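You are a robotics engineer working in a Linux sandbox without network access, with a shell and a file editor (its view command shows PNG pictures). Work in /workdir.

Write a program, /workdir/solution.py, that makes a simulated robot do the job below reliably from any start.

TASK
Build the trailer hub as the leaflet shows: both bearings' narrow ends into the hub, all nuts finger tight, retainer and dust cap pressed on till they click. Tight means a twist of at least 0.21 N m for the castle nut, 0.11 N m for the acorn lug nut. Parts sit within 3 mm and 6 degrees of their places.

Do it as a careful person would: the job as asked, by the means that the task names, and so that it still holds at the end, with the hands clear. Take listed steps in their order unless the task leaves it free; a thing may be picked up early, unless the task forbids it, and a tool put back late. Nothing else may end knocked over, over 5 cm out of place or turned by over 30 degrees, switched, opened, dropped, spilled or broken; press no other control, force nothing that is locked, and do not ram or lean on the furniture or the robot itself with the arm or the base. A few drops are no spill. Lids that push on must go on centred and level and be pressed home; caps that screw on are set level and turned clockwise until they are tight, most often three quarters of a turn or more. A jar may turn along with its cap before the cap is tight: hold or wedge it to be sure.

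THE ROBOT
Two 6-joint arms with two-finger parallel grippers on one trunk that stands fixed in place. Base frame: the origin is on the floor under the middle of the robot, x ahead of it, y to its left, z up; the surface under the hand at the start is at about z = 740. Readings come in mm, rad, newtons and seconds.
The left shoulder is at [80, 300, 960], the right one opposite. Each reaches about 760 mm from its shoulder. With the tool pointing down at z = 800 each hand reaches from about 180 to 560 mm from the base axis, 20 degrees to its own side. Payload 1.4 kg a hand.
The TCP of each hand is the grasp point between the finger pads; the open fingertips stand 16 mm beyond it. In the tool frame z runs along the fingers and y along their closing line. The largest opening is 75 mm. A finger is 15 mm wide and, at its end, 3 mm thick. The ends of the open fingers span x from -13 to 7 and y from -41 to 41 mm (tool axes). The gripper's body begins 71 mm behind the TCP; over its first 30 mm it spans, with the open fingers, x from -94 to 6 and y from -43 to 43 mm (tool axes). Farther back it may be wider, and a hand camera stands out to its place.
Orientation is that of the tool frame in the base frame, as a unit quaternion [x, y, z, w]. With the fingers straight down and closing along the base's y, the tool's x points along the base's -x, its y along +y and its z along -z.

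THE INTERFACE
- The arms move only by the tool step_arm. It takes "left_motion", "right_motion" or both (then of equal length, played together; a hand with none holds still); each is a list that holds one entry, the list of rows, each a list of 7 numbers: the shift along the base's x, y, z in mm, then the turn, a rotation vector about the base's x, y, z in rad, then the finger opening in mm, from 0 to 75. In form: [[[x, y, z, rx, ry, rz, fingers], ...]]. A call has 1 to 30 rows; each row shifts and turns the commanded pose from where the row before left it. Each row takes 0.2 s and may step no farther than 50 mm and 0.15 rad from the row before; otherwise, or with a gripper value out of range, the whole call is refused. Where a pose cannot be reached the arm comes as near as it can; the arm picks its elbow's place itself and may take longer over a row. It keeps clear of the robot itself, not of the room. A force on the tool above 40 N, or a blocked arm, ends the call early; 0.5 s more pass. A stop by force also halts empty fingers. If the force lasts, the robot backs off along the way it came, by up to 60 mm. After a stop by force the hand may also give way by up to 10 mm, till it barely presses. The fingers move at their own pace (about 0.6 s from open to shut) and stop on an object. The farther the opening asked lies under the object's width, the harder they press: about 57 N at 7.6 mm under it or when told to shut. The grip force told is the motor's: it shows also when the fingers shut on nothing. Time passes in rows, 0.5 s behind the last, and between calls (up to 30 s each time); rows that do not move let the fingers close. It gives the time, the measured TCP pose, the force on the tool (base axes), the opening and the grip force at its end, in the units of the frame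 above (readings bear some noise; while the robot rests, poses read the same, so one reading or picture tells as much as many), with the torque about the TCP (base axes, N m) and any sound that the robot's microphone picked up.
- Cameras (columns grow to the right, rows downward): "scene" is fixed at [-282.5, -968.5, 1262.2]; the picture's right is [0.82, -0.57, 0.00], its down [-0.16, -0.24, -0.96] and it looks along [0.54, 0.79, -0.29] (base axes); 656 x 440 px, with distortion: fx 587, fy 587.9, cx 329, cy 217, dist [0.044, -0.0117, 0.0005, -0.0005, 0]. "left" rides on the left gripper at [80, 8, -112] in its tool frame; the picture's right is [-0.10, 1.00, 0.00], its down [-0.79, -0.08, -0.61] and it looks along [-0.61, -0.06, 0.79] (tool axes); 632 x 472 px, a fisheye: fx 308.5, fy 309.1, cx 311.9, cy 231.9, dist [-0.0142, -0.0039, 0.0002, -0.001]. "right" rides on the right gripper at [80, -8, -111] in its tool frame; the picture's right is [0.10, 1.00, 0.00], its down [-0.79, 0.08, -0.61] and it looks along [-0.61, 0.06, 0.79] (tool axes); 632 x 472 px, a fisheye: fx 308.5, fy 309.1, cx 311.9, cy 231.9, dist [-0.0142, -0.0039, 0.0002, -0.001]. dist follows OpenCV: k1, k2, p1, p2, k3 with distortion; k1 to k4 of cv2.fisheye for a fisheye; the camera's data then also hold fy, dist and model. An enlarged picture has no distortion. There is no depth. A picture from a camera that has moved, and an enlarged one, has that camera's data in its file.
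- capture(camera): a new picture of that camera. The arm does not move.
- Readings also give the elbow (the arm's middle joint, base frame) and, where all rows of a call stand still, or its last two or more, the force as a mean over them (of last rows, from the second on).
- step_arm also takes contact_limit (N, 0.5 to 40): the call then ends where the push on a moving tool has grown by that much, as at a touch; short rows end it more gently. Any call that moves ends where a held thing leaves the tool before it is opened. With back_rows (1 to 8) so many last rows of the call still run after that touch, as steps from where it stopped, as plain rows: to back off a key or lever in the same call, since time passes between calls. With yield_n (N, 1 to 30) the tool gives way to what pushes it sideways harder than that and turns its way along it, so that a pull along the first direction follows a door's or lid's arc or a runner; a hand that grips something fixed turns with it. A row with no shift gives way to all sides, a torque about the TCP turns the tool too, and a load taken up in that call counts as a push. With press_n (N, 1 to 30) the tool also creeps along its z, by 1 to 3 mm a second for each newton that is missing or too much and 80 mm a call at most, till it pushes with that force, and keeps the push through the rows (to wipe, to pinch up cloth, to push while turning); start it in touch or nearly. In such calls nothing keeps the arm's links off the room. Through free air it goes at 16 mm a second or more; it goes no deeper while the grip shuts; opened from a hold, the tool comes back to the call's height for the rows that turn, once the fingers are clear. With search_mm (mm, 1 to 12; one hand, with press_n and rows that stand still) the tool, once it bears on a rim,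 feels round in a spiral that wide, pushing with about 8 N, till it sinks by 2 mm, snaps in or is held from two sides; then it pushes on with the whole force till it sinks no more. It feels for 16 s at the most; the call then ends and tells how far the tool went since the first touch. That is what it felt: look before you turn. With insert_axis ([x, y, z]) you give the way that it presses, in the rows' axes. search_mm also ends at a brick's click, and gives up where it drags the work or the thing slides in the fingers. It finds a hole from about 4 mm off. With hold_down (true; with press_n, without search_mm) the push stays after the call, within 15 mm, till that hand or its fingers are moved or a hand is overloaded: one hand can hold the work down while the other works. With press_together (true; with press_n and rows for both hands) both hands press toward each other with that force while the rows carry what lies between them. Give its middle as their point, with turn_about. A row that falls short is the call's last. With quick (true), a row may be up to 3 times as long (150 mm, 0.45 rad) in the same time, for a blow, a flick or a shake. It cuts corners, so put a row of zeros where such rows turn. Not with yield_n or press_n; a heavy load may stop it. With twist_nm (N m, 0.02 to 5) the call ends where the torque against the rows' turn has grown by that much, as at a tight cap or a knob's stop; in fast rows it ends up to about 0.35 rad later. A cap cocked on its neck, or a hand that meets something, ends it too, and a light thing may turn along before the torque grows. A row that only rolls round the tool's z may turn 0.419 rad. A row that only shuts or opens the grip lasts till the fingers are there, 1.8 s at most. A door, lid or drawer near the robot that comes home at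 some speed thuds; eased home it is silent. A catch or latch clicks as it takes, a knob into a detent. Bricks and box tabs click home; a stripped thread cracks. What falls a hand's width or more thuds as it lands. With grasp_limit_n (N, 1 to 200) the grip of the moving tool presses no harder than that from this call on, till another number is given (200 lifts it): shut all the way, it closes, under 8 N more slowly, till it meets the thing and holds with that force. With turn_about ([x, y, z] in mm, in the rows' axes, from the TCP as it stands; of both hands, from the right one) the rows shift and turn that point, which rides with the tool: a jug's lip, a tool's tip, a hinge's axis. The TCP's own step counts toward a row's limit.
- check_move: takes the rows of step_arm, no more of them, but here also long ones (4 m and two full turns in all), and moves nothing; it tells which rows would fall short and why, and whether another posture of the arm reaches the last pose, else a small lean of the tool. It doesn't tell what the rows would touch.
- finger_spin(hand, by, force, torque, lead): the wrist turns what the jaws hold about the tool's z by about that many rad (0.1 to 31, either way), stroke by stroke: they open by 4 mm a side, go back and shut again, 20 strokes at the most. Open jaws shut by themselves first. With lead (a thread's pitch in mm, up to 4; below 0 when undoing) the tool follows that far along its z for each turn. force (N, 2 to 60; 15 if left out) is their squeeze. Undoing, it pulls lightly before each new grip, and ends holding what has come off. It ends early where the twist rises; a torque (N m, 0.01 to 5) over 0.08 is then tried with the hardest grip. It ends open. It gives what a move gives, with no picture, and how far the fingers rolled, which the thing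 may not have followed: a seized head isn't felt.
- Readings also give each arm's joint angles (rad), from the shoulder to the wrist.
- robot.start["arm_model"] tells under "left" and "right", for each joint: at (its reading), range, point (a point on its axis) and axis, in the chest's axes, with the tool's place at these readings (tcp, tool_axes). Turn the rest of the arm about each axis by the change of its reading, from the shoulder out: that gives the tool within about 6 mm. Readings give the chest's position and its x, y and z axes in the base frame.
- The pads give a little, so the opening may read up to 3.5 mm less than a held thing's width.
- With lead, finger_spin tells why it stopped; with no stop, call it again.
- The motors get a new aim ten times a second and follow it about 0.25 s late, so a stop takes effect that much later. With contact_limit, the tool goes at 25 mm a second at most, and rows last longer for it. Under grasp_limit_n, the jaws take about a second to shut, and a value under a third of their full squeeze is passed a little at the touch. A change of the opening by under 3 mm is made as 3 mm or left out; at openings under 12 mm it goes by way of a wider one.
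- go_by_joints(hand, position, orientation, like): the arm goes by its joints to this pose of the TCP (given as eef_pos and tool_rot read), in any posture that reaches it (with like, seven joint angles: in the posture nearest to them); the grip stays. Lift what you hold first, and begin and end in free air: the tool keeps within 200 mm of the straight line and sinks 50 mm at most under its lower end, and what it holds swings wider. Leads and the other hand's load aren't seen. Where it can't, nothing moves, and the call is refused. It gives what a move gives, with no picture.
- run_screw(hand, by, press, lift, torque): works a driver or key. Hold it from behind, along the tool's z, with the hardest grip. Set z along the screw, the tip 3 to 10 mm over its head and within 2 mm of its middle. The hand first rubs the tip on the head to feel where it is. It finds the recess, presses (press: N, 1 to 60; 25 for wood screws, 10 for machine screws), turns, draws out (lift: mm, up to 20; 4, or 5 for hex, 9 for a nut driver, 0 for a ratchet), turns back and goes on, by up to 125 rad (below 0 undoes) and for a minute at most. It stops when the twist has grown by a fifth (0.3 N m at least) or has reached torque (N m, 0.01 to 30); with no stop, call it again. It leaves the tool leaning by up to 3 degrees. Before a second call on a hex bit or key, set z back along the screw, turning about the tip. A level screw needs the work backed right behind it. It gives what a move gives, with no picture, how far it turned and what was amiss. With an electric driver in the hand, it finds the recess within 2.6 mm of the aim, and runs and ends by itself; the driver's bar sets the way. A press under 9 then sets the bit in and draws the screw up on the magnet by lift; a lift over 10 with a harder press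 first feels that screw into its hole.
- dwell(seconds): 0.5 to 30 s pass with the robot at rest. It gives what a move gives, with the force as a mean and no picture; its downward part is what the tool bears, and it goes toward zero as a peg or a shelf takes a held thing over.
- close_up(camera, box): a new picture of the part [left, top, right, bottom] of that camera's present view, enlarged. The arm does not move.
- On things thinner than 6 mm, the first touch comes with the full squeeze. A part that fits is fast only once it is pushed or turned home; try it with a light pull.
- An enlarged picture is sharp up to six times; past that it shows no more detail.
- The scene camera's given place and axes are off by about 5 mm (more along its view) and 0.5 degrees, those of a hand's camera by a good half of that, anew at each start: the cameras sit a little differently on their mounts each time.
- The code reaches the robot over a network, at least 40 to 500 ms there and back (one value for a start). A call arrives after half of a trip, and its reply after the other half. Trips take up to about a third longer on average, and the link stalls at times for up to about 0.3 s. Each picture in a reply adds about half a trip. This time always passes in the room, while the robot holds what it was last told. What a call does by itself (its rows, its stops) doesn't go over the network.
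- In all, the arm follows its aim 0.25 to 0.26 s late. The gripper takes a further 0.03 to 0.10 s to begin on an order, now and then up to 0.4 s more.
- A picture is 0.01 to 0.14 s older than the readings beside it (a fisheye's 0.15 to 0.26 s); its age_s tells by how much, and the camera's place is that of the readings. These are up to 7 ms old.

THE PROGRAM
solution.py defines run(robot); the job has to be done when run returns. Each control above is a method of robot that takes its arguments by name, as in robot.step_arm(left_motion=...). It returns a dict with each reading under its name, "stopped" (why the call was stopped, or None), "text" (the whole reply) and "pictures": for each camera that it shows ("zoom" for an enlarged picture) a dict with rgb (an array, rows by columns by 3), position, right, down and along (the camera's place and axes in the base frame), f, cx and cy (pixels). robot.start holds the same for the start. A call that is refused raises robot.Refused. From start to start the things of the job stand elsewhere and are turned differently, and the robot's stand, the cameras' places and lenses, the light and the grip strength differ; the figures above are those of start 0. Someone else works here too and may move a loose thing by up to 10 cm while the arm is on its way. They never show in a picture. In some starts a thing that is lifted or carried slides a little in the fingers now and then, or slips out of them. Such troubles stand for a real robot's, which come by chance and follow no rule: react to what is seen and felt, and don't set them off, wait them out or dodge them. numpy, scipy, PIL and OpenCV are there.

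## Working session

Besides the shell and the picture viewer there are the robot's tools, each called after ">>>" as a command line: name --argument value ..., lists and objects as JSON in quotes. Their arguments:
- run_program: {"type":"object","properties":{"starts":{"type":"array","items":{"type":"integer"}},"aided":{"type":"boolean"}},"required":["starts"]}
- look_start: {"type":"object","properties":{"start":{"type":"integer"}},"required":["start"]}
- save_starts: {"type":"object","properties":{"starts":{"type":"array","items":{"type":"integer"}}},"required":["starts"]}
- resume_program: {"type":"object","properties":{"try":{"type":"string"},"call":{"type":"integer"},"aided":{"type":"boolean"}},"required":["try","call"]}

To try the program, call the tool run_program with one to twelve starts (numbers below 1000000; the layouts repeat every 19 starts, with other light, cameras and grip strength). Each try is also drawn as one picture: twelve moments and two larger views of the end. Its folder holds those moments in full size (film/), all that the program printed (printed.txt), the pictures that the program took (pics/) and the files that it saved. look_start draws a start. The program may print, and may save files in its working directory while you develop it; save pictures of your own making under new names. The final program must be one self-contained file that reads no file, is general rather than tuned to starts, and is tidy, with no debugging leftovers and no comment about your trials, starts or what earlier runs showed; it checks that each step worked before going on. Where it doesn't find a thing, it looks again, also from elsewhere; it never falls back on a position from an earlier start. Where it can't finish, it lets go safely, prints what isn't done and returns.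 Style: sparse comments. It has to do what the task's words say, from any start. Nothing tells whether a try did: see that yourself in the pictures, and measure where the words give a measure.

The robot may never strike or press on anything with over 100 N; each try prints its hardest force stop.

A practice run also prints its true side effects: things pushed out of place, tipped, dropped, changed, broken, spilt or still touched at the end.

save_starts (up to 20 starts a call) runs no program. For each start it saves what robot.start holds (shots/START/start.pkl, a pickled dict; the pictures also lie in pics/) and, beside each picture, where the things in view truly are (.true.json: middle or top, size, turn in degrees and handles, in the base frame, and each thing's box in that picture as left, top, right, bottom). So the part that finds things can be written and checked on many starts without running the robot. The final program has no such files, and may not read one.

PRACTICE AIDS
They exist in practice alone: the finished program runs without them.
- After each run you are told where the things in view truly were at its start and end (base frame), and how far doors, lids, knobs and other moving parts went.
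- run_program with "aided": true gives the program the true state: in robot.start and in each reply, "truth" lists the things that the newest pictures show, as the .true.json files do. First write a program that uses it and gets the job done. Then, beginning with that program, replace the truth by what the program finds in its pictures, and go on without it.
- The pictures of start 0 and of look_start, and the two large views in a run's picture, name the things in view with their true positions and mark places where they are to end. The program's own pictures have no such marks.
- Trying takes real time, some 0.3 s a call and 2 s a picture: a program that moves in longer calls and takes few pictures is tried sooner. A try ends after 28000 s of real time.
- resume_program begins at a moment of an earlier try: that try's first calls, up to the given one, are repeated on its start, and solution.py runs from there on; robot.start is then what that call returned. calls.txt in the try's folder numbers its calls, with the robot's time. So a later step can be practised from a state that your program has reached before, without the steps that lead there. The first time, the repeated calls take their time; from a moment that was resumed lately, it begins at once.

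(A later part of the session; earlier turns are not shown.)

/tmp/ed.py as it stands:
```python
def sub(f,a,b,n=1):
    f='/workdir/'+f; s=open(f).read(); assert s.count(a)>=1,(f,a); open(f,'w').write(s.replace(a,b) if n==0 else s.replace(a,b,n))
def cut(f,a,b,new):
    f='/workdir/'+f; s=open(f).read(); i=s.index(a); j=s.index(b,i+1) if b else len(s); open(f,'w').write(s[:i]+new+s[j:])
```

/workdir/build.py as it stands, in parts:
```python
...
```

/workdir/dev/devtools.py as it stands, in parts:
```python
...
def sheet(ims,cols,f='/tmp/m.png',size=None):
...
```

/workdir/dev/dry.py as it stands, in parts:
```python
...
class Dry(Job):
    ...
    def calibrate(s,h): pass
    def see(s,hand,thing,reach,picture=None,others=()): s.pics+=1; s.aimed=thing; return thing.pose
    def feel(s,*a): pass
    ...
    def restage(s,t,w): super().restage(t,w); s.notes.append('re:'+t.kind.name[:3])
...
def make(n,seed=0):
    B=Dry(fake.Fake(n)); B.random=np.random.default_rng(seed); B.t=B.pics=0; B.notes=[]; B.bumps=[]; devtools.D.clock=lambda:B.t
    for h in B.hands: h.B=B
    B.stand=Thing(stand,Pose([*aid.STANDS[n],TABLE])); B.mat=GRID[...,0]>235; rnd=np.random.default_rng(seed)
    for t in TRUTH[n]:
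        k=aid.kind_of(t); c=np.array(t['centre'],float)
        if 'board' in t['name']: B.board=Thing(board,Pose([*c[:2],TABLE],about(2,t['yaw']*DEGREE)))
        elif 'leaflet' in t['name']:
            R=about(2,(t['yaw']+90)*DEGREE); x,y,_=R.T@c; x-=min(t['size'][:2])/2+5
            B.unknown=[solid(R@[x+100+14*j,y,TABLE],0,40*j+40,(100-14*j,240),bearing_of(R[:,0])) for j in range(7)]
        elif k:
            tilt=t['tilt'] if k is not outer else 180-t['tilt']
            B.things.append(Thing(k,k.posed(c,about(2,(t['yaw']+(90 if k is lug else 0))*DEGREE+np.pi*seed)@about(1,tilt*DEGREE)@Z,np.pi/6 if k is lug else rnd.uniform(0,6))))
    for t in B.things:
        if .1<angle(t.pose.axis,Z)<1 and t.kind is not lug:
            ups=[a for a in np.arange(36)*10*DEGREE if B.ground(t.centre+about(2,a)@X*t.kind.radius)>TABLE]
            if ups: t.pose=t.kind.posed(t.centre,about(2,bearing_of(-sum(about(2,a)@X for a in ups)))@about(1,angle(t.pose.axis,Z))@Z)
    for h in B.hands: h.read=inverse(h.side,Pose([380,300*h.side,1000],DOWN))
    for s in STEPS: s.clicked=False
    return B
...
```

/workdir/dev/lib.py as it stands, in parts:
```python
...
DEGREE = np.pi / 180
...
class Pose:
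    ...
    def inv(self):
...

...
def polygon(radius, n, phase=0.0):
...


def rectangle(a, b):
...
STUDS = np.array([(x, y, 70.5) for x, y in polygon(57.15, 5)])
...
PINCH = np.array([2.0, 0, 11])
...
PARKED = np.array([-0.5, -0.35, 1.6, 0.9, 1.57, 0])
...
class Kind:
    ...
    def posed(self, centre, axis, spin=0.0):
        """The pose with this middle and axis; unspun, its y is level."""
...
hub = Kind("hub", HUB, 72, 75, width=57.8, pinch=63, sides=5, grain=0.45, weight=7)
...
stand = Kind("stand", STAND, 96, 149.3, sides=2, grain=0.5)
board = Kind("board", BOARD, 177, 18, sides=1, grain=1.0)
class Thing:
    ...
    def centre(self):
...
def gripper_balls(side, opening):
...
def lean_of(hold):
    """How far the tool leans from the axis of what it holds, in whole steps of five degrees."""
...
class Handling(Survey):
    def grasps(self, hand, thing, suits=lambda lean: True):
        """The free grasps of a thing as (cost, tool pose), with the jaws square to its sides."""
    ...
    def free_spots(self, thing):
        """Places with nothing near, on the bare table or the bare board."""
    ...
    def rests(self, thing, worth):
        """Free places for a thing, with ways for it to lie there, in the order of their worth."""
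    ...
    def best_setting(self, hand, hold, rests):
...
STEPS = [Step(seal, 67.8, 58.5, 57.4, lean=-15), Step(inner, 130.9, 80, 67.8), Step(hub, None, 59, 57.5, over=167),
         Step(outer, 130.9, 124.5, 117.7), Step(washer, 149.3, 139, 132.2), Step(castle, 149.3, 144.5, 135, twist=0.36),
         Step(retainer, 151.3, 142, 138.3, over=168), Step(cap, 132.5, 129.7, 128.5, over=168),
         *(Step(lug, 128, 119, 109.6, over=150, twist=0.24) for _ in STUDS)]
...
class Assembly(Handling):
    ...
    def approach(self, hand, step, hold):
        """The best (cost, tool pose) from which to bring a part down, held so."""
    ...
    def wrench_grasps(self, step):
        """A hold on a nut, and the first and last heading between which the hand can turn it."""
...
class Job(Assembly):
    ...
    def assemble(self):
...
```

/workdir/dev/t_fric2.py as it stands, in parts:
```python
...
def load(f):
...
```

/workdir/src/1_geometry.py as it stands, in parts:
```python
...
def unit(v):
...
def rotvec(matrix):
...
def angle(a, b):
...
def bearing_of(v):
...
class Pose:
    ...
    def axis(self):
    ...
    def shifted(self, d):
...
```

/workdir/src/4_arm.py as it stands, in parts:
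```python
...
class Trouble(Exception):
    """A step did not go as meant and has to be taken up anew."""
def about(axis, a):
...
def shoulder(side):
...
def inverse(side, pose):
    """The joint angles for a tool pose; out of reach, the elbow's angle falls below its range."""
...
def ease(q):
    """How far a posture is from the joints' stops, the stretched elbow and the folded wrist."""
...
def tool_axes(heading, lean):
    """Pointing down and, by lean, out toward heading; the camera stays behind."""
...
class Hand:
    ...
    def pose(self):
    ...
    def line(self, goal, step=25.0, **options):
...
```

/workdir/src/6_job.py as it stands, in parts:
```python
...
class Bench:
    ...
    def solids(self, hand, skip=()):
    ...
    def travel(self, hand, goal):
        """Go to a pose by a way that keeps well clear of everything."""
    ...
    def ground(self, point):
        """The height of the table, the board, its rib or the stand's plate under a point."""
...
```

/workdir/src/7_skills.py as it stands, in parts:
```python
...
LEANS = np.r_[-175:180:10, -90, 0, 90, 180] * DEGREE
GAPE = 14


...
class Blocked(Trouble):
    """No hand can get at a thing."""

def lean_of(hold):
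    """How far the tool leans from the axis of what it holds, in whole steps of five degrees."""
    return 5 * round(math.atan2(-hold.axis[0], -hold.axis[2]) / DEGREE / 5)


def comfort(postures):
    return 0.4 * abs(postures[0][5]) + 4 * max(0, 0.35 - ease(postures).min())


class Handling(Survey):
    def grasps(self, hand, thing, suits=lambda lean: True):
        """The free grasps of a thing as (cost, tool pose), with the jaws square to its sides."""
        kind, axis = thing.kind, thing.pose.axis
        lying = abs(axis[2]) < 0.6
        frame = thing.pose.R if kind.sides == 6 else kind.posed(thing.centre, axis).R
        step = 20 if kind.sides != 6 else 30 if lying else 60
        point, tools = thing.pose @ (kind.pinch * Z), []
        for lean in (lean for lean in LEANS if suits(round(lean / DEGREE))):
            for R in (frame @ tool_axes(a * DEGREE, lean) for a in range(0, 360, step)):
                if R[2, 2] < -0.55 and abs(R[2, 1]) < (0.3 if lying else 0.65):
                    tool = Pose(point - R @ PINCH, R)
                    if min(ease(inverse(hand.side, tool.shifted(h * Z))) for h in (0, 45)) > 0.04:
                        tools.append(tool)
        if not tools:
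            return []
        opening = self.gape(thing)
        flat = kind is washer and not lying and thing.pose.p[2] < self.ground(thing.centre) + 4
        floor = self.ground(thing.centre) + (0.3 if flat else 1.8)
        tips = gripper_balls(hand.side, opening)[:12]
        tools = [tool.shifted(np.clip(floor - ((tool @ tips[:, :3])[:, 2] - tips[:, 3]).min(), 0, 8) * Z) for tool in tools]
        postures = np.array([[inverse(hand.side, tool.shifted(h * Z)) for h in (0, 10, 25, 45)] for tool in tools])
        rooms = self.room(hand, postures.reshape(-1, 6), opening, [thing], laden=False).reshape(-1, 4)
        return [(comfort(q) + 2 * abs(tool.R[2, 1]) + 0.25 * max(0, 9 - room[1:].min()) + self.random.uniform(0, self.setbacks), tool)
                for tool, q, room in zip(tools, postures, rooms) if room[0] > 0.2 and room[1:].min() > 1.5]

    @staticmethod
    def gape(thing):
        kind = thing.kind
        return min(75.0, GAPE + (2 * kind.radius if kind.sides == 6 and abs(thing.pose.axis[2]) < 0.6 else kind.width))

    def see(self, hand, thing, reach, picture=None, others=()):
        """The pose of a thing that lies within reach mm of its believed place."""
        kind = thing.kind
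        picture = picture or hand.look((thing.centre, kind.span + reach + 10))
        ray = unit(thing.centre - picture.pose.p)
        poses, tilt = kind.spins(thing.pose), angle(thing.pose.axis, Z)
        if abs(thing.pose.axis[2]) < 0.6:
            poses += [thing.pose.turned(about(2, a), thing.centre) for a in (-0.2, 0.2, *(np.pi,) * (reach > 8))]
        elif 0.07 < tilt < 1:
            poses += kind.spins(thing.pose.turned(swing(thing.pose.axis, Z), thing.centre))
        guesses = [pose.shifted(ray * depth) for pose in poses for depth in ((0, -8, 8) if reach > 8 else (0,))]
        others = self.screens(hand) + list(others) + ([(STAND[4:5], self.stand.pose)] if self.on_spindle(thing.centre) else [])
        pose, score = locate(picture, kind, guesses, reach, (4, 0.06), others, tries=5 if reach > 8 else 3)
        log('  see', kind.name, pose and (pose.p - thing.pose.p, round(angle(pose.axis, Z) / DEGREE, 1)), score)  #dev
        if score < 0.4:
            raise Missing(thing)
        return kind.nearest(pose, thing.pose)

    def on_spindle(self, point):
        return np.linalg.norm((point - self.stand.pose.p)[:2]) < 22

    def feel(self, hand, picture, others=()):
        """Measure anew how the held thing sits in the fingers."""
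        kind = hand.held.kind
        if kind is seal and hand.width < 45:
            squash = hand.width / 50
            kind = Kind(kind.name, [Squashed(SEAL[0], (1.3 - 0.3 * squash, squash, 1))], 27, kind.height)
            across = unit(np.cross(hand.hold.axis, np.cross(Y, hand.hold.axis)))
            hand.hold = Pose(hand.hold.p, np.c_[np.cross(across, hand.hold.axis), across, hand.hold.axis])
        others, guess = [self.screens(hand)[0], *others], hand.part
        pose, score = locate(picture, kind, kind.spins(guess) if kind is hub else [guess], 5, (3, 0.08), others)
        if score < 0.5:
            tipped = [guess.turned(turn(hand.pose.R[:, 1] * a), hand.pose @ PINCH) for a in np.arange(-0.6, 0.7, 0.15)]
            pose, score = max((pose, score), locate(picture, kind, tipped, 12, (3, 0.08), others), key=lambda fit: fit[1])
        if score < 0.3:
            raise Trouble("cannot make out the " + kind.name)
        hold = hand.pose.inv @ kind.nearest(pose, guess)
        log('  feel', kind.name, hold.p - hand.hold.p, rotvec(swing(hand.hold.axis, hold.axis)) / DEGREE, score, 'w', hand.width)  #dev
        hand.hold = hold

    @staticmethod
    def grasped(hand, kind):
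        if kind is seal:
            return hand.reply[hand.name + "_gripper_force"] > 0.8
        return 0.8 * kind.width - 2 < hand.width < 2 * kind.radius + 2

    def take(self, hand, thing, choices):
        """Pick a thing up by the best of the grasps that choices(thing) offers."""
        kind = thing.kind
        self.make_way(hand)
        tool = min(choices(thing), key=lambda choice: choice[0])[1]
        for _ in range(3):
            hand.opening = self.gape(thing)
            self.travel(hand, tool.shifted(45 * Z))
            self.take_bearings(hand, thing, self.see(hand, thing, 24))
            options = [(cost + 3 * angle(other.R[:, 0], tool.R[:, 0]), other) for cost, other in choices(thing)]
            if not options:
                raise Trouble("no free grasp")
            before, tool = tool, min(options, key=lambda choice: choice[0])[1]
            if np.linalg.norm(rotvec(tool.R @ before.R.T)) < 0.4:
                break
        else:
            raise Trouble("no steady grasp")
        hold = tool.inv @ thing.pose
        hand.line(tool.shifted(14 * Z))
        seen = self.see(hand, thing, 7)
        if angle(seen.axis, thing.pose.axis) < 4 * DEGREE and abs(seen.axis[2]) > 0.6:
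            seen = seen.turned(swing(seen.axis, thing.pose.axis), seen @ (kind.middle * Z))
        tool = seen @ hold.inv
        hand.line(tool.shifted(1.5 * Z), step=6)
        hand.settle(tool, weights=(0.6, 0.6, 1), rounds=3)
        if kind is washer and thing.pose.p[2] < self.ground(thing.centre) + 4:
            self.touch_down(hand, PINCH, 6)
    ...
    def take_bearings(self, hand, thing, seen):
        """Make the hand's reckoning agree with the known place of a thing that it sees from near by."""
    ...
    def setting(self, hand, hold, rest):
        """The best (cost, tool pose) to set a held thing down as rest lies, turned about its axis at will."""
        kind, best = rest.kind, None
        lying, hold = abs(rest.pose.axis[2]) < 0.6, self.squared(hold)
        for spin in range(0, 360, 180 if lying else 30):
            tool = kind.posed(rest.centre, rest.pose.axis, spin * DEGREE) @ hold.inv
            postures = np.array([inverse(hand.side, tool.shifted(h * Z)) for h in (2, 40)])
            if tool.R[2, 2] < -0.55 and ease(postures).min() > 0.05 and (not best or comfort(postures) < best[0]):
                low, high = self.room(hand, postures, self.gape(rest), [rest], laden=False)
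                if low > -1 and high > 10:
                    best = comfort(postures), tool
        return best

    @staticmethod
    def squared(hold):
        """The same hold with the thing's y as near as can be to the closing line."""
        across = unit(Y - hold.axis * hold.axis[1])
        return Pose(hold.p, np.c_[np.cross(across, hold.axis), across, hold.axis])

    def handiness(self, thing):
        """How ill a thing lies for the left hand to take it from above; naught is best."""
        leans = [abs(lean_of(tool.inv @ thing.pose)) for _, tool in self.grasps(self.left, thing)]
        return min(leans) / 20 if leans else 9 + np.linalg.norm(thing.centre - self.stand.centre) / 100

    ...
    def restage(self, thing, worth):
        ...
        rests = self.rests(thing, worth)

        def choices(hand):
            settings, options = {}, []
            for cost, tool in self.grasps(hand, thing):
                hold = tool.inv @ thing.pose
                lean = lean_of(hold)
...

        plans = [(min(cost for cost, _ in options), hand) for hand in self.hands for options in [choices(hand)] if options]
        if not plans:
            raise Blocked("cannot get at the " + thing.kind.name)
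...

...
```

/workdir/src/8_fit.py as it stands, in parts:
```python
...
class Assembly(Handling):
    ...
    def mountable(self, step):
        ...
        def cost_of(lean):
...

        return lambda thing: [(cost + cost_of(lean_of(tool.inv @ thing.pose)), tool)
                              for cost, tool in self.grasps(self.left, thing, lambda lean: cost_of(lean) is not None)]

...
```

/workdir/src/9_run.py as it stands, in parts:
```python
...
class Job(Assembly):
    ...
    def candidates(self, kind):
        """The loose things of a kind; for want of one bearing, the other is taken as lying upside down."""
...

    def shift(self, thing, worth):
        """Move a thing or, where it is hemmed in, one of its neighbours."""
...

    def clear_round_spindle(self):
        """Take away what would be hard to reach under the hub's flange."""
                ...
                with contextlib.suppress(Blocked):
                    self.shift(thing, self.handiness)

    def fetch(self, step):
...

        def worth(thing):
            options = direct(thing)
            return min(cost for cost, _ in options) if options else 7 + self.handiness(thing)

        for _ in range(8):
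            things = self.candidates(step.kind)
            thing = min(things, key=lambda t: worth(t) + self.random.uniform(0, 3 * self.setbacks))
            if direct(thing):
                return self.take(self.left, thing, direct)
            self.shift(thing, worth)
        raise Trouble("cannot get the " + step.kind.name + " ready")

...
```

```bash
cd /workdir/dev && cat > d1.py <<'P'
from dry import *
n=int(sys.argv[1]); B=make(n,0); devtools.D.on=False
def rec(step,t): raise KeyError(t)
B.recover=rec
try: B.assemble()
except KeyError as e: print(e)
print('mounted',len(B.mounted),'stand',B.stand.pose.p,'board',B.board.pose.p,'hands',[h.pose.p for h in B.hands])
for t in B.things:
    print(t.kind.name,t.centre,t.pose.axis,'spots',len(B.free_spots(t)))
    R=B.rests(t,B.handiness); print('   rests',[(r.centre[:2].round(),int(r.pose.axis[2])) for _,r in R[:5]])
    for h in B.hands:
        G=B.grasps(h,t); L=sorted({lean_of(tool.inv@t.pose) for _,tool in G})
        print('  ',h.name,L,[bool(B.best_setting(h,tool.inv@t.pose,R)) for tool in {lean_of(tool.inv@t.pose):tool for _,tool in G}.values()])
P
python3 d1.py 2; python3 d1.py 0
```

```text
Blocked('cannot get at the lug nut')
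mounted 10 stand [400. 250. 740.] board [347. -44. 740.] hands [array([335.35, 249.71, 905.66]), array([ 340.99, -453.35, 1173.87])]
lug nut [ 437. -206.  750.] [-0.51 -0.86 -0.05] spots 177
   rests [(array([314.,  -6.]), 0), (array([270., -28.]), 0), (array([358.,  -6.]), 0), (array([358., -28.]), 0), (array([292., -28.]), 0)]
   left [] []
   right [-115, -105, -95, -90, -85, -75, -65, -55, -45] [True, True, True, True, True, True, True, True, True]
lug nut [486.  -3. 750.] [ 0.16  0.99 -0.03] spots 183
   rests [(array([358.,  -6.]), 0), (array([314.,  -6.]), 0), (array([314.,  16.]), 0), (array([336., -28.]), 0), (array([314., -28.]), 0)]
   left [] []
   right [] []
lug nut [235. 125. 750.] [ 0.67  0.74 -0.05] spots 179
   rests [(array([292.,  38.]), 0), (array([336.,  38.]), 0), (array([314.,  38.]), 0), (array([270., -50.]), 0), (array([270.,  38.]), 0)]
   left [75, 85] [False, False]
   right [] []
Blocked('cannot get at the lug nut')
mounted 9 stand [445.  97. 740.] board [ 425. -155.  740.] hands [array([489.54, 131.52, 905.38]), array([ 340.94, -453.33, 1173.81])]
lug nut [ 585. -192.  750.] [ 0.57 -0.82 -0.05] spots 232
   rests [(array([380., -94.]), 0), (array([292.,  38.]), 0), (array([380., -72.]), 0), (array([ 380., -116.]), 0), (array([468., 258.]), 0)]
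   left [] []
   right [-115, -105, -95, -90, 115, 125, 135] [True, True, True, True, True, True, True]
lug nut [ 582. -135.  750.] [-0.73 -0.68 -0.03] spots 232
   rests [(array([402., -94.]), 0), (array([292.,  60.]), 0), (array([446., 280.]), 0), (array([292.,  38.]), 0), (array([358., -94.]), 0)]
   left [] []
   right [-65, -55, -45] [True, True, True]
lug nut [406. -10. 752.] [-0.8  -0.52 -0.31] spots 232
   rests [(array([292.,  38.]), 0), (array([270.,  38.]), 0), (array([270.,  16.]), 0), (array([446., 258.]), 0), (array([424., -72.]), 0)]
   left [] []
   right [] []
lug nut [ 488. -303.  750.] [-0.98 -0.17 -0.05] spots 232
   rests [(array([ 358., -116.]), 0), (array([380., -94.]), 0), (array([402., -94.]), 0), (array([424., -72.]), 0), (array([270.,  38.]), 0)]
   left [] []
   right [] []
```

```bash
cd /workdir/dev && cat > d2.py <<'P'
from dry import *
devtools.D.on=False; ims=[]
for n in range(19):
    B=make(n,0)
    for h in B.hands: h.read=PARKED
    im=np.full((400,330,3),255,np.uint8); px=lambda p:(int((650-p[1])/3),int((800-p[0])/3))
    im=np.full((215,345,3),255,np.uint8)
    for t in [B.board,B.stand]:
        for x,y,c,s,a,b,r,*_ in t.solids():
            pts=[px((x+c*u-s*v,y+s*u+c*v)) for u,v in [(u+a*np.sign(u),v+b*np.sign(v)) for u,v in polygon(r+.01,12,.1)]]
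            cv2.polylines(im,[np.array(pts)],True,(150,150,150))
    x,y,c,s,a,b,r,*_=B.unknown[0]; cv2.line(im,px((x-c*a-s*b,y-s*a+c*b)),px((x-c*a+s*b,y-s*a-c*b)),(200,0,200))
    bad=[]
    for t in B.things:
        G=[len(B.grasps(h,t)) for h in B.hands]; col=(0,0,255) if not any(G) else (0,150,0) if G[0] else (255,0,0)
        if t.kind is lug: cv2.line(im,px(t.pose.p+5*t.pose.axis),px(t.pose@(28*Z)),col,6); cv2.circle(im,px(t.pose@(28*Z)),1,(0,255,255),-1)
        else: cv2.circle(im,px(t.centre),int(t.kind.radius/3),col,1); cv2.putText(im,t.kind.name[0],tuple(np.array(px(t.centre))+[-3,3]),0,.3,col)
        if not any(G): bad.append('%s %s t%d'%(t.kind.name,t.centre,angle(t.pose.axis,Z)/DEGREE))
    cv2.putText(im,str(n),(3,14),0,.5,(0,0,0)); cv2.rectangle(im,(0,0),(344,214),(0,0,0)); ims.append(im)
    if bad: print(n,bad)
devtools.sheet(ims,5)
P
python3 d2.py
```

```text
0 ['lug nut [406. -10. 752.] t107', 'lug nut [ 488. -303.  750.] t92']
1 ['lug nut [428. 178. 750.] t92']
2 ['lug nut [486.  -3. 750.] t91']
3 ['lug nut [528. -64. 760.] t92']
4 ['grease seal [492. 410. 745.] t0', 'inner bearing [665. 105. 747.] t0', 'hub [343. 332. 777.] t0', 'outer bearing [400. -30. 757.] t0', 'washer [485. -40. 759.] t0', 'castle nut [620. 225. 748.] t0', 'retainer [591. 394. 747.] t0', 'dust cap [368. 572. 758.] t0', 'lug nut [375. 193. 750.] t92', 'lug nut [332. -52. 750.] t91', 'lug nut [634. 327. 750.] t92', 'lug nut [646. -22. 750.] t92', 'lug nut [506.  92. 760.] t92']
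5 ['lug nut [415. 290. 750.] t92', 'lug nut [640. 297. 750.] t92']
7 ['lug nut [515.  86. 750.] t92']
8 ['lug nut [526.  35. 760.] t91', 'lug nut [567. -20. 750.] t90']
9 ['grease seal [484. -97. 755.] t0', 'inner bearing [360.  23. 747.] t0', 'hub [570. 272. 777.] t0', 'outer bearing [ 457. -170.  757.] t0', 'washer [ 542. -182.  759.] t0', 'castle nut [ 390. -290.  748.] t0', 'retainer [ 679. -275.  747.] t0', 'dust cap [372. 270. 758.] t0', 'lug nut [576. -55. 760.] t92', 'lug nut [675.  19. 750.] t92', 'lug nut [ 395. -133.  750.] t92', 'lug nut [345. -89. 750.] t92', 'lug nut [ 390. -209.  750.] t92']
11 ['lug nut [586. 182. 750.] t92', 'lug nut [376.  66. 750.] t92']
12 ['lug nut [558. 202. 759.] t90']
13 ['lug nut [478. 156. 760.] t92']
14 ['lug nut [532. 134. 750.] t92', 'lug nut [569. 138. 750.] t92']
17 ['lug nut [555. -91. 760.] t92', 'lug nut [618. 239. 750.] t92']
```

View /tmp/m.png

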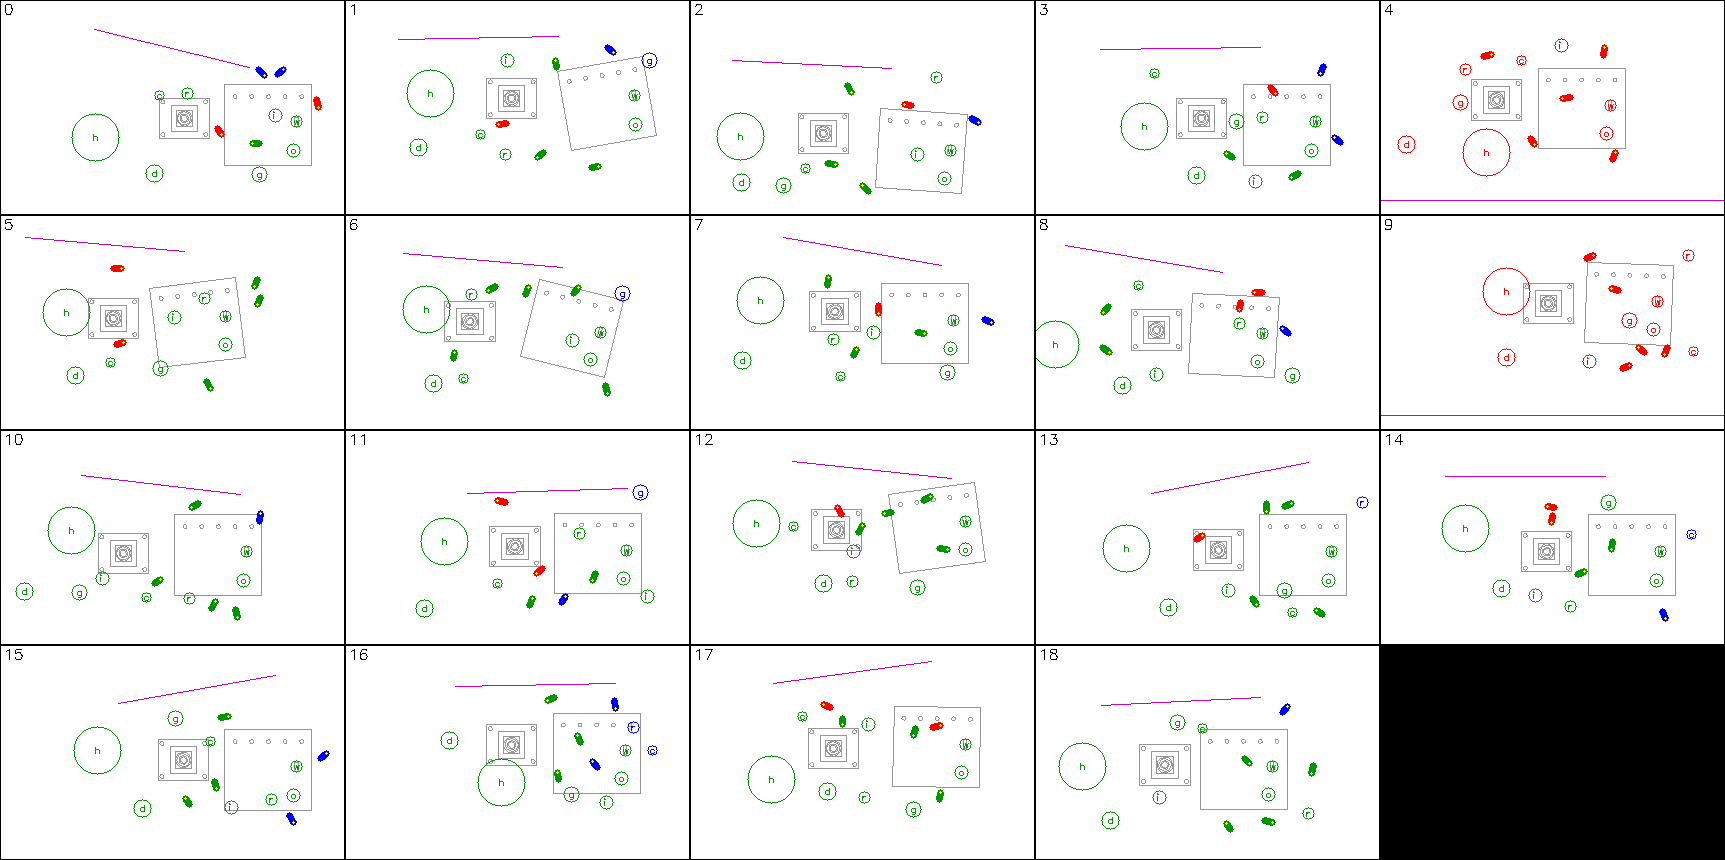

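```bash
cd /workdir && python3 - <<'P'
import sys; sys.path.insert(0,'/tmp')
from ed import *
K='src/7_skills.py'
sub(K,'GAPE = 14\n','Grasp = collections.namedtuple("Grasp", "cost tool gape")\n')
cut(K,'def lean_of','def comfort','''def endwise(hold):
    return abs(hold.axis[1]) > 0.7


def lean_of(hold):
    """How far the tool leans from the axis of what it holds, in whole steps of five degrees."""
    return 180 if endwise(hold) else 5 * round(math.atan2(-hold.axis[0], -hold.axis[2]) / DEGREE / 5)


''')
cut(K,'    def grasps(','    def see(','''    @staticmethod
    def pinches(thing, suits):
        """The ways to pinch a thing with the jaws square to it, as (cost, tool axes, point, width)."""
        kind, axis = thing.kind, thing.pose.axis
        lying, level = abs(axis[2]) < 0.6, kind.posed(thing.centre, axis).R
        frame, step = (thing.pose.R, 60) if kind.sides == 6 and not lying else (level, 20)
        width = 2 * kind.radius if lying and kind.sides == 6 else kind.width
        places = (20, 14, 25) if kind is lug and lying else (kind.pinch,)
        for lean, spin in itertools.product(LEANS, range(0, 360, step)):
            if suits(round(lean / DEGREE)):
                R = frame @ tool_axes((spin + 10 * lying) * DEGREE * 1.0 - 10 * lying * DEGREE, lean)
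                if R[2, 2] < -0.55 and abs(R[2, 1]) < (0.4 if lying else 0.65):
                    for place in places:
                        yield 2 * abs(R[2, 1]) * (1 + 2 * lying) + 0.6 * (place != places[0]), R, thing.pose @ (place * Z), width
        if kind is lug and lying and suits(180):
            for lean, spin in itertools.product(np.arange(-50, 51, 10) * DEGREE, (-np.pi / 2, np.pi / 2)):
                yield 3, level @ about(1, -np.pi / 2) @ tool_axes(spin, lean), thing.centre, kind.height

    def grasps(self, hand, thing, suits=lambda lean: True):
        """The free grasps of a thing; the fingers open less wide and go less deep where there is little room."""
        flat = thing.kind is washer and thing.pose.axis[2] > 0.6 and thing.pose.p[2] < self.ground(thing.centre) + 4
        floor, found = self.ground(thing.centre) + (0.3 if flat else 1.8), []
        ways = [(cost, Pose(point - R @ PINCH, R), width) for cost, R, point, width in self.pinches(thing, suits)]
        ways = [way for way in ways if min(ease(inverse(hand.side, way[1].shifted(h * Z))) for h in (0, 45)) > 0.04]
        for extra, play, back in ((0, 14, 0), (1, 8, 0), (2.5, 6, 0 if flat else 2.5)):
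            left = []
            for width in {way[2] for way in ways}:
                gape, group = min(75.0, width + play), [way for way in ways if way[2] == width]
                tips = gripper_balls(hand.side, gape)[:12]
                tools = [tool.shifted(-back * tool.axis) for _, tool, _ in group]
                tools = [tool.shifted(-np.clip((floor - ((tool @ tips[:, :3])[:, 2] - tips[:, 3]).min()) / -tool.axis[2], 0, 8 - back)
                                      * (tool.axis if abs(tool.R[2, 1]) > 0.2 else Z * tool.axis[2])) for tool in tools]
                postures = np.array([[inverse(hand.side, tool.shifted(h * Z)) for h in (0, 10, 25, 45)] for tool in tools])
                rooms = self.room(hand, postures.reshape(-1, 6), gape, [thing], laden=False).reshape(-1, 4)
                for way, tool, q, room in zip(group, tools, postures, rooms):
                    if room[0] > 0.2 and room[1:].min() > 1.2:
                        cost = way[0] + extra + comfort(q) + 0.25 * max(0, 9 - room[1:].min())
                        found.append(Grasp(cost + self.random.uniform(0, self.setbacks), tool, gape))
                    elif room.min() > -8:
                        left.append(way)
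            ways = left
        return found

''')
sub(K,'R = frame @ tool_axes((spin + 10 * lying) * DEGREE * 1.0 - 10 * lying * DEGREE, lean)','R = frame @ tool_axes(spin * DEGREE, lean)')
sub(K,'return 0.8 * kind.width - 2 < hand.width < 2 * kind.radius + 2','return 0.8 * kind.width - 2 < hand.width < 2 * max(kind.radius, kind.middle) + 2')
cut(K,'        tool = min(choices(thing), key','        hold = tool.inv @ thing.pose\n','''        grasp = cheapest(choices(thing))
        for _ in range(3):
            hand.opening = max(grasp.gape, min(75.0, kind.width + 14))
            self.travel(hand, grasp.tool.shifted(45 * Z), grasp.gape)
            self.take_bearings(hand, thing, self.see(hand, thing, 24))
            before = grasp.tool
            grasp = cheapest(g._replace(cost=g.cost + 3 * angle(g.tool.R[:, 0], before.R[:, 0])) for g in choices(thing))
            if np.linalg.norm(rotvec(grasp.tool.R @ before.R.T)) < 0.4:
                break
        else:
            raise Trouble("no steady grasp")
        tool, hand.opening = grasp.tool, grasp.gape
''')
sub(K,'''            hand.opening = max(grasp.gape, min(75.0, kind.width + 14))
            self.travel(hand, grasp.tool.shifted(45 * Z), grasp.gape)
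''','''            hand.opening = grasp.gape
            self.travel(hand, grasp.tool.shifted(45 * Z))
''')
sub(K,'''def comfort(''','''def cheapest(grasps):
    best = min(grasps, key=lambda grasp: grasp.cost, default=None)
    if best is None:
        raise Trouble("no free grasp")
    return best


def comfort(''')
cut(K,'        for spin in range(0, 360, 180 if lying else 30):','        return best\n','''        for spin in range(0, 360, 180 if lying and not endwise(hold) else 30):
            tool = kind.posed(rest.centre, rest.pose.axis, spin * DEGREE) @ hold.inv
            postures = np.array([inverse(hand.side, tool.shifted(h * Z)) for h in (2, 40)])
            cost = comfort(postures) + endwise(hold) * 2 * angle(tool.axis, -Z)
            if tool.R[2, 2] < -0.55 and ease(postures).min() > 0.05 and (not best or cost < best[0]):
                gape = 10 + (kind.height if endwise(hold) else kind.width)
                low, high = self.room(hand, postures, gape, [rest], laden=False)
                if low > -1 and high > 10:
                    best = cost, tool
''')
sub(K,'''        across = unit(Y - hold.axis * hold.axis[1])
        return Pose(''','''        line = X if endwise(hold) else Y
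        across = unit(line - hold.axis * (hold.axis @ line))
        return Pose(''')
sub(K,'leans = [abs(lean_of(tool.inv @ thing.pose)) for _, tool in self.grasps(self.left, thing)]','leans = [abs(lean_of(grasp.tool.inv @ thing.pose)) for grasp in self.grasps(self.left, thing, lambda lean: abs(lean) < 140)]')
cut(K,'            for cost, tool in self.grasps(hand, thing):','        if not plans:','''            for grasp in self.grasps(hand, thing):
                hold = grasp.tool.inv @ thing.pose
                way = lean_of(hold), round(hold.axis[1])
                if way not in settings:
                    settings[way] = self.best_setting(hand, hold, rests)
                if settings[way]:
                    options.append(grasp._replace(cost=grasp.cost + settings[way][0] + angle(grasp.tool.axis, -Z)))
            return options

        plans = [(cheapest(options).cost, hand) for hand in self.hands for options in [choices(hand)] if options]
''')
sub('src/8_fit.py','''        return lambda thing: [(cost + cost_of(lean_of(tool.inv @ thing.pose)), tool)
                              for cost, tool in self.grasps(self.left, thing, lambda lean: cost_of(lean) is not None)]''',
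'''        return lambda thing: [grasp._replace(cost=grasp.cost + cost_of(lean_of(grasp.tool.inv @ thing.pose)))
                              for grasp in self.grasps(self.left, thing, lambda lean: cost_of(lean) is not None)]''')
R='src/9_run.py'
sub(R,'return min(cost for cost, _ in options) if options','return cheapest(options).cost if options')
cut(R,'        for _ in range(8):\n            things','        raise Trouble("cannot get the','''        for _ in range(8):
            things = sorted(self.candidates(step.kind), key=lambda t: worth(t) + self.random.uniform(0, 3 * self.setbacks))
            if direct(things[0]):
                return self.take(self.left, things[0], direct)
            self.shift(things, worth)
''')
cut(R,'    def shift(','    def clear_round','''    def shift(self, things, worth):
        """Move the first of some things that can be got at or else one that hems them in."""
        def apart(other):
            return min(np.linalg.norm(other.centre - thing.centre) for thing in things) - other.kind.span

        for thing in things + [t for t in sorted(self.things, key=apart) if t not in things and apart(t) < 110]:
            with contextlib.suppress(Blocked):
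                return self.restage(thing, worth if thing in things else self.handiness)
        raise Blocked("cannot get at the " + things[0].kind.name)

''')
sub(R,'self.shift(thing, self.handiness)','self.shift([thing], self.handiness)')
sub('dev/dry.py',"R=about(2,(t['yaw']+90)*DEGREE);","R=about(2,((t['yaw']+45)%90-45)*DEGREE);")
P
python3 build.py; cd dev; python3 -c "
import pickle; T=pickle.load(open('truth.pkl','rb')); print([[t for t in T[n] if 'leaflet' in t['name']] for n in (0,4,9)])"; time python3 d2.py
```

```text
[[{'name': 'leaflet', 'centre': [753.0, 110.0, 873.0], 'size': [420.0, 193.0, 265.0], 'yaw': -104.0, 'tilt': 0, 'foot_top_z': [740.0, 1005.0], 'box': [51, 285, 367, 505]}], [], []]
4 ['grease seal [492. 410. 745.] t0', 'inner bearing [665. 105. 747.] t0', 'hub [343. 332. 777.] t0', 'outer bearing [400. -30. 757.] t0', 'washer [485. -40. 759.] t0', 'castle nut [620. 225. 748.] t0', 'retainer [591. 394. 747.] t0', 'dust cap [368. 572. 758.] t0', 'lug nut [375. 193. 750.] t92', 'lug nut [332. -52. 750.] t91', 'lug nut [634. 327. 750.] t92', 'lug nut [646. -22. 750.] t92', 'lug nut [506.  92. 760.] t92']
9 ['grease seal [484. -97. 755.] t0', 'inner bearing [360.  23. 747.] t0', 'hub [570. 272. 777.] t0', 'outer bearing [ 457. -170.  757.] t0', 'washer [ 542. -182.  759.] t0', 'castle nut [ 390. -290.  748.] t0', 'retainer [ 679. -275.  747.] t0', 'dust cap [372. 270. 758.] t0', 'lug nut [576. -55. 760.] t92', 'lug nut [675.  19. 750.] t92', 'lug nut [ 395. -133.  750.] t92', 'lug nut [345. -89. 750.] t92', 'lug nut [ 390. -209.  750.] t92']
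real	0m35.345s
user	0m32.857s
sys	0m2.006s
```

```bash
cd /workdir/dev && sed -i "s/B.mat=GRID\[...,0\]>235;/B.mat=GRID[...,0]>235; B.unknown=[solid([860,200,0],0,1000,(100,240))];/" dry.py && (timeout 570 python3 dry.py 0 0 1 2 3 4 5 6 7 8 9 > /tmp/a.txt 2>&1 &) ; timeout 570 python3 dry.py 0 10 11 12 13 14 15 16 17 18 > /tmp/b.txt 2>&1; sleep 3; cat /tmp/a.txt /tmp/b.txt
```

```text
0 13 FAIL Blocked('cannot get at the lug nut') t1076 p174 cpu78 GRE-15 INN+35 re:cas re:ret re:lug HUB+15 re:out re:out re:out re:cas OUT+5 WAS+45 CAS+15 w10/200 RET+15 DUS+15 LUG-35 w10/170 LUG-45 w30/170 re:lug re:lug re:lug re:lug LUG+15 w10/200 LUG-45 w30/150 re:lug re:lug re:lug re:lug !!cannot get at the lug nut !!cannot get at the lug nut re:lug !!cannot get at the lug nut !!cannot get at the lug nut !!cannot get at the lug nut re:lug !!cannot get at the lug nut !!cannot g BUMPS [(-7, 'grease seal', ['bring_on', 'bring_on', 'sink']), (-7, 'lug nut', ['recover', 'withdraw', 'line']), (-7, 'lug nut', ['recover', 'withdraw', 'line'])]
1 13 FAIL Trouble('cannot get the grease seal ready') t2162 p395 cpu335 re:gre re:gre re:gre re:gre re:gre re:gre re:gre re:gre !!cannot get the grease seal ready re:gre re:gre re:gre re:gre re:gre re:gre re:gre re:gre !!cannot get the grease seal ready re:gre re:gre re:gre re:gre re:gre re:gre re:gre re:gre !!cannot get the grease seal ready re:gre re:gre re:gre re:gre re:gre re:gre re:gre re:gre !!cannot get the grease seal ready re:gre re:gre re:gre re:gre re:gre re:gre re:gre re:gre  
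10 13 OK t875 p143 cpu37 GRE-15 INN+25 HUB+15 OUT+5 WAS+25 CAS+15 w10/200 RET+15 DUS+15 LUG-45 w10/170 re:lug re:lug re:lug LUG-35 w30/160 LUG+15 w0/200 re:lug re:lug re:lug LUG+15 w30/160 LUG-35 w10/150 BUMPS [(-7, 'grease seal', ['bring_on', 'enter', 'sink']), (-3, 'grease seal', ['bring_on', 'bring_on', 'enter']), (-3, 'outer bearing', ['fit', 'fit', 'let_go'])]
11 13 FAIL Blocked('cannot get at the lug nut') t902 p151 cpu66 re:gre re:gre re:cas GRE-15 INN+45 re:lug HUB+15 re:out OUT+5 WAS+35 CAS+15 w10/200 RET+25 DUS+15 LUG+15 w10/150 LUG-45 w30/140 LUG-45 w10/200 re:lug LUG-45 w30/180 re:lug re:lug re:lug !!cannot get at the lug nut !!cannot get at the lug nut !!cannot get at the lug nut re:lug !!cannot get at the lug nut !!cannot get at the lug nut !!cannot get at the lug nut !!cannot get at the lug nut !!cannot get at the lug nut !!c BUMPS [(-7, 'grease seal', ['bring_on', 'bring_on', 'sink']), (-3, 'grease seal', ['bring_on', 'bring_on', 'enter']), (-3, 'lug nut', ['let_go', 'withdraw', 'line'])]
12 13 FAIL Trouble('cannot get the lug nut ready') t2663 p478 cpu414 GRE-15 INN+15 re:lug HUB+15 re:out re:out re:out re:out re:out re:out re:out re:out !!cannot get the outer bearing ready re:out re:out re:out re:out re:out re:out re:out re:out !!cannot get the outer bearing ready re:out re:out re:out re:out re:out re:out re:out re:dus !!cannot get the outer bearing ready OUT+0 WAS+45 CAS+15 w10/200 RET+15 DUS+15 LUG-45 w10/170 re:lug re:lug re:lug LUG-45 w30/160 LUG-35 w20/90 re:lug BUMPS [(-7, 'grease seal', ['bring_on', 'bring_on', 'sink']), (-4, 'grease seal', ['bring_on', 'bring_on', 'enter']), (-3, 'hub', ['let_go', 'withdraw', 'line'])]
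```

```bash
cd /workdir/dev && pkill -f dry.py; cat > d3.py <<'P'
from dry import *
devtools.D.on=False
for n in sorted(range(19),key=lambda n:np.linalg.norm(np.array(aid.STANDS[n])-[60,300])):
    B=make(n,0); B.things=[]; B.right.read=PARKED; out=[]
    for k,step in enumerate(STEPS[:9]):
        if step.kind is lug:
            far=np.argsort([np.linalg.norm((B.hub.pose@s-shoulder(1))[:2]) for s in STUDS]); studs=[far[0],far[2],far[4]]
        for step.stud in (studs if step.kind is lug else [None]):
            ok=[]
            for lean in range(-45,46,10):
                R=tool_axes(0,lean*DEGREE)
                if B.approach(B.left,step,Pose(max(step.kind.pinch,7)*Z-R@PINCH,R).inv): ok.append(lean)
            if step.kind in (seal,inner,hub,washer,lug): out.append('%s %s'%(step.kind.name[:3],''.join('#' if l in ok else '.' for l in range(-45,46,10))))
            if step.twist:
                try: w=B.wrench_grasps(step); out.append('w%d/%d'%(lean_of(w[0]),w[2]/DEGREE))
                except Trouble: out.append('w--')
        t=Thing(step.kind,Pose(B.stand.pose@(step.seat*Z),about(2,bearing_of(B.stand.pose.p-shoulder(1))))); B.mounted.append(t)
        if step.kind is hub: B.hub=t
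    print('%2d r%d'%(n,np.linalg.norm(np.array(aid.STANDS[n])-[60,300])),' '.join(out),flush=True)
P
python3 d3.py
```

```text
 2 r343 gre ####.....# inn ########## hub ########## was ########## w10/200 lug ########## w30/150 lug ########## w10/160 lug ########## w0/200
10 r370 gre ####.....# inn ########## hub ########## was ########## w10/200 lug ########## w30/160 lug ########## w10/160 lug ########## w10/200
18 r382 gre ####.....# inn ########## hub ########## was ########## w10/200 lug ########## w30/160 lug ########## w10/160 lug ########## w0/200
 8 r395 gre ####.....# inn ########## hub ########## was ########## w10/200 lug ########## w30/160 lug ########## w10/160 lug ########## w10/200
14 r403 gre ####.....# inn ########## hub ########## was ########## w10/200 lug ########## w30/160 lug ########## w10/160 lug ########## w10/200
 3 r413 gre ####.....# inn ########## hub #####.#### was ########## w10/200 lug ########## w30/160 lug ########## w10/160 lug ########## w10/200
 6 r420 gre ####.....# inn ########## hub #####.#### was ########## w10/200 lug ########## w30/160 lug ########## w10/160 lug ########## w10/200
11 r421 gre ####.....# inn ########## hub #####.#### was ########## w10/200 lug ########## w30/160 lug ########## w10/160 lug ########## w10/200
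13 r429 gre ####.....# inn ########## hub #####.#### was ########## w10/200 lug ########## w30/160 lug ########## w10/160 lug #####.#### w10/200
 5 r430 gre ####.....# inn ########## hub #####.#### was ########## w10/200 lug ########## w30/160 lug ########## w10/160 lug #####.#### w10/200
 0 r435 gre ####.....# inn ########## hub #####.#### was ########## w10/200 lug ########## w30/160 lug ########## w10/160 lug #####.#### w10/190
17 r437 gre ####.....# inn ########## hub #####.#### was ########## w10/200 lug ########## w30/160 lug ########## w10/160 lug #####.#### w10/180
 4 r440 gre ####.....# inn ########## hub #####.#### was ########## w10/200 lug ########## w30/160 lug ########## w10/160 lug #####.#### w10/160
15 r442 gre ####.....# inn ########## hub #####.#### was ########## w10/200 lug ########## w30/160 lug ########## w10/160 lug #####.#### w10/140
12 r449 gre ####.....# inn ########## hub #####.#### was ########## w10/200 lug ########## w30/160 lug ########## w10/160 lug #####.#### w20/100
 7 r457 gre ####.....# inn ########## hub #####.#### was ########## w10/200 lug ########## w30/160 lug ########## w10/160 lug #####..### w20/100
16 r464 gre ####.....# inn ########## hub ####..#### was ########## w10/200 lug ########## w30/160 lug #####.#### w10/160 lug ####...### w20/100
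 1 r469 gre ####.....# inn ########## hub ####..#### was ########## w10/200 lug ########## w30/160 lug #####.#### w10/150 lug ####...### w20/100
 9 r499 gre ####.....# inn #####.#### hub ####...### was #####.#### w20/150 lug ########## w30/150 lug ####...### w20/40 lug ###.....#. w30/50
```

```bash
cd /workdir/dev && grep -E "restage|put" /tmp/dry/1/log.txt | head -8 | cut -c1-200; grep -E "restage|put" /tmp/dry/12/log.txt | head -12 | cut -c1-200;  grep -E "restage|put|STEP" /tmp/dry/10/log.txt | tail -20 | cut -c1-200
```

```text
   0.0 restage grease seal [ 620. -264.  751.] [(2.8, 'right')] rests [1.79 1.81 2.   2.24 2.46 2.73]
  28.8   put grease seal [292.   -6.  744.8] [ 0. -0.  1.]
  28.8 restage grease seal [292.   -6.  744.8] [(2.5, 'right')] rests [1.93 1.95 1.95 1.96 1.99 2.03]
  48.7   put grease seal [401.96 -93.93 754.81] [ 0. -0.  1.]
  48.7 restage grease seal [401.96 -93.93 754.81] [(2.0, 'right')] rests [1.83 1.85 1.86 1.88 1.93 1.94]
  66.6   put grease seal [292.11  -6.09 744.82] [-0.  0.  1.]
  66.6 restage grease seal [292.11  -6.09 744.82] [(2.5, 'right')] rests [1.75 1.76 1.88 2.02 2.09 2.13]
  91.1   put grease seal [292.02 235.99 744.8 ] [-0.  0.  1.]
  78.6 restage lug nut [503. 138. 760.] [(6.4, 'left')] rests [0.   0.07 0.13 0.2  0.27 0.33]
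 103.3   put lug nut [379.99  81.98 749.85] [-0.42  0.91 -0.  ]
 138.3 restage outer bearing [ 441. -176.  757.] [(2.1, 'left'), (1.5, 'right')] rests [1.46 1.51 1.55 1.57 1.6  1.65]
 166.7   put outer bearing [270.2  -28.15 747.33] [-0.  0.  1.]
 166.7 restage outer bearing [270.2  -28.15 747.33] [(2.8, 'right')] rests [1.86 1.92 1.94 2.07 2.1  2.1 ]
 187.6   put outer bearing [446.   -6.  757.3] [ 0. -0.  1.]
 187.6 restage outer bearing [446.   -6.  757.3] [(1.9, 'right')] rests [1.68 1.88 2.   2.06 2.16 2.16]
 206.5   put outer bearing [291.96  60.03 747.31] [ 0. -0.  1.]
 206.5 restage outer bearing [291.96  60.03 747.31] [(8.5, 'right')] rests [1.87 1.91 2.09 2.12 2.23 2.26]
 227.0   put outer bearing [489.95  -5.93 757.31] [ 0. -0.  1.]
 227.0 restage outer bearing [489.95  -5.93 757.31] [(1.9, 'right')] rests [1.51 1.61 1.68 1.9  1.92 2.02]
 247.7   put outer bearing [269.99  -6.   747.3 ] [ 0. -0.  1.]
 163.2 STEP 5 castle nut
 241.6 STEP 6 retainer
 275.2 STEP 7 dust cap
 309.1 STEP 8 lug nut
 379.2 STEP 9 lug nut
 379.2 restage lug nut [275.   9. 750.] [(8.2, 'left'), (4.9, 'right')] rests [0.27 0.29 0.37 0.46 0.58 0.63]
 410.6   put lug nut [358.01  59.99 759.85] [-0.69  0.72 -0.  ]
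 410.6 restage lug nut [346. 178. 750.] [(9.8, 'right')] rests [0.26 0.31 0.38 0.55 0.66 0.67]
 432.9   put lug nut [446.1   81.95 767.36] [-0.  0.  1.]
 432.9 restage lug nut [446.1   81.95 767.36] [(3.1, 'right')] rests [0.42 0.46 0.48 0.6  0.68 0.77]
 461.2   put lug nut [555.85 191.78 757.36] [0. 0. 1.]
 549.2 STEP 10 lug nut
 630.0 STEP 11 lug nut
 630.0 restage lug nut [249. -60. 750.] [(5.2, 'left'), (4.8, 'right')] rests [0.3  0.32 0.4  0.5  0.59 0.61]
 659.2   put lug nut [357.97  16.04 759.86] [-0.66  0.75  0.  ]
 659.2 restage lug nut [357.97  16.04 759.86] [(1.9, 'right')] rests [0.46 0.53 0.61 0.66 0.71 0.71]
 683.9   put lug nut [291.9  213.76 757.36] [0. 0. 1.]
 683.9 restage lug nut [ 539. -130.  759.] [(6.4, 'right')] rests [0.57 0.64 0.67 0.79 0.81 0.91]
 706.6   put lug nut [445.96  16.05 759.86] [-0.24  0.97  0.  ]
 793.3 STEP 12 lug nut
```

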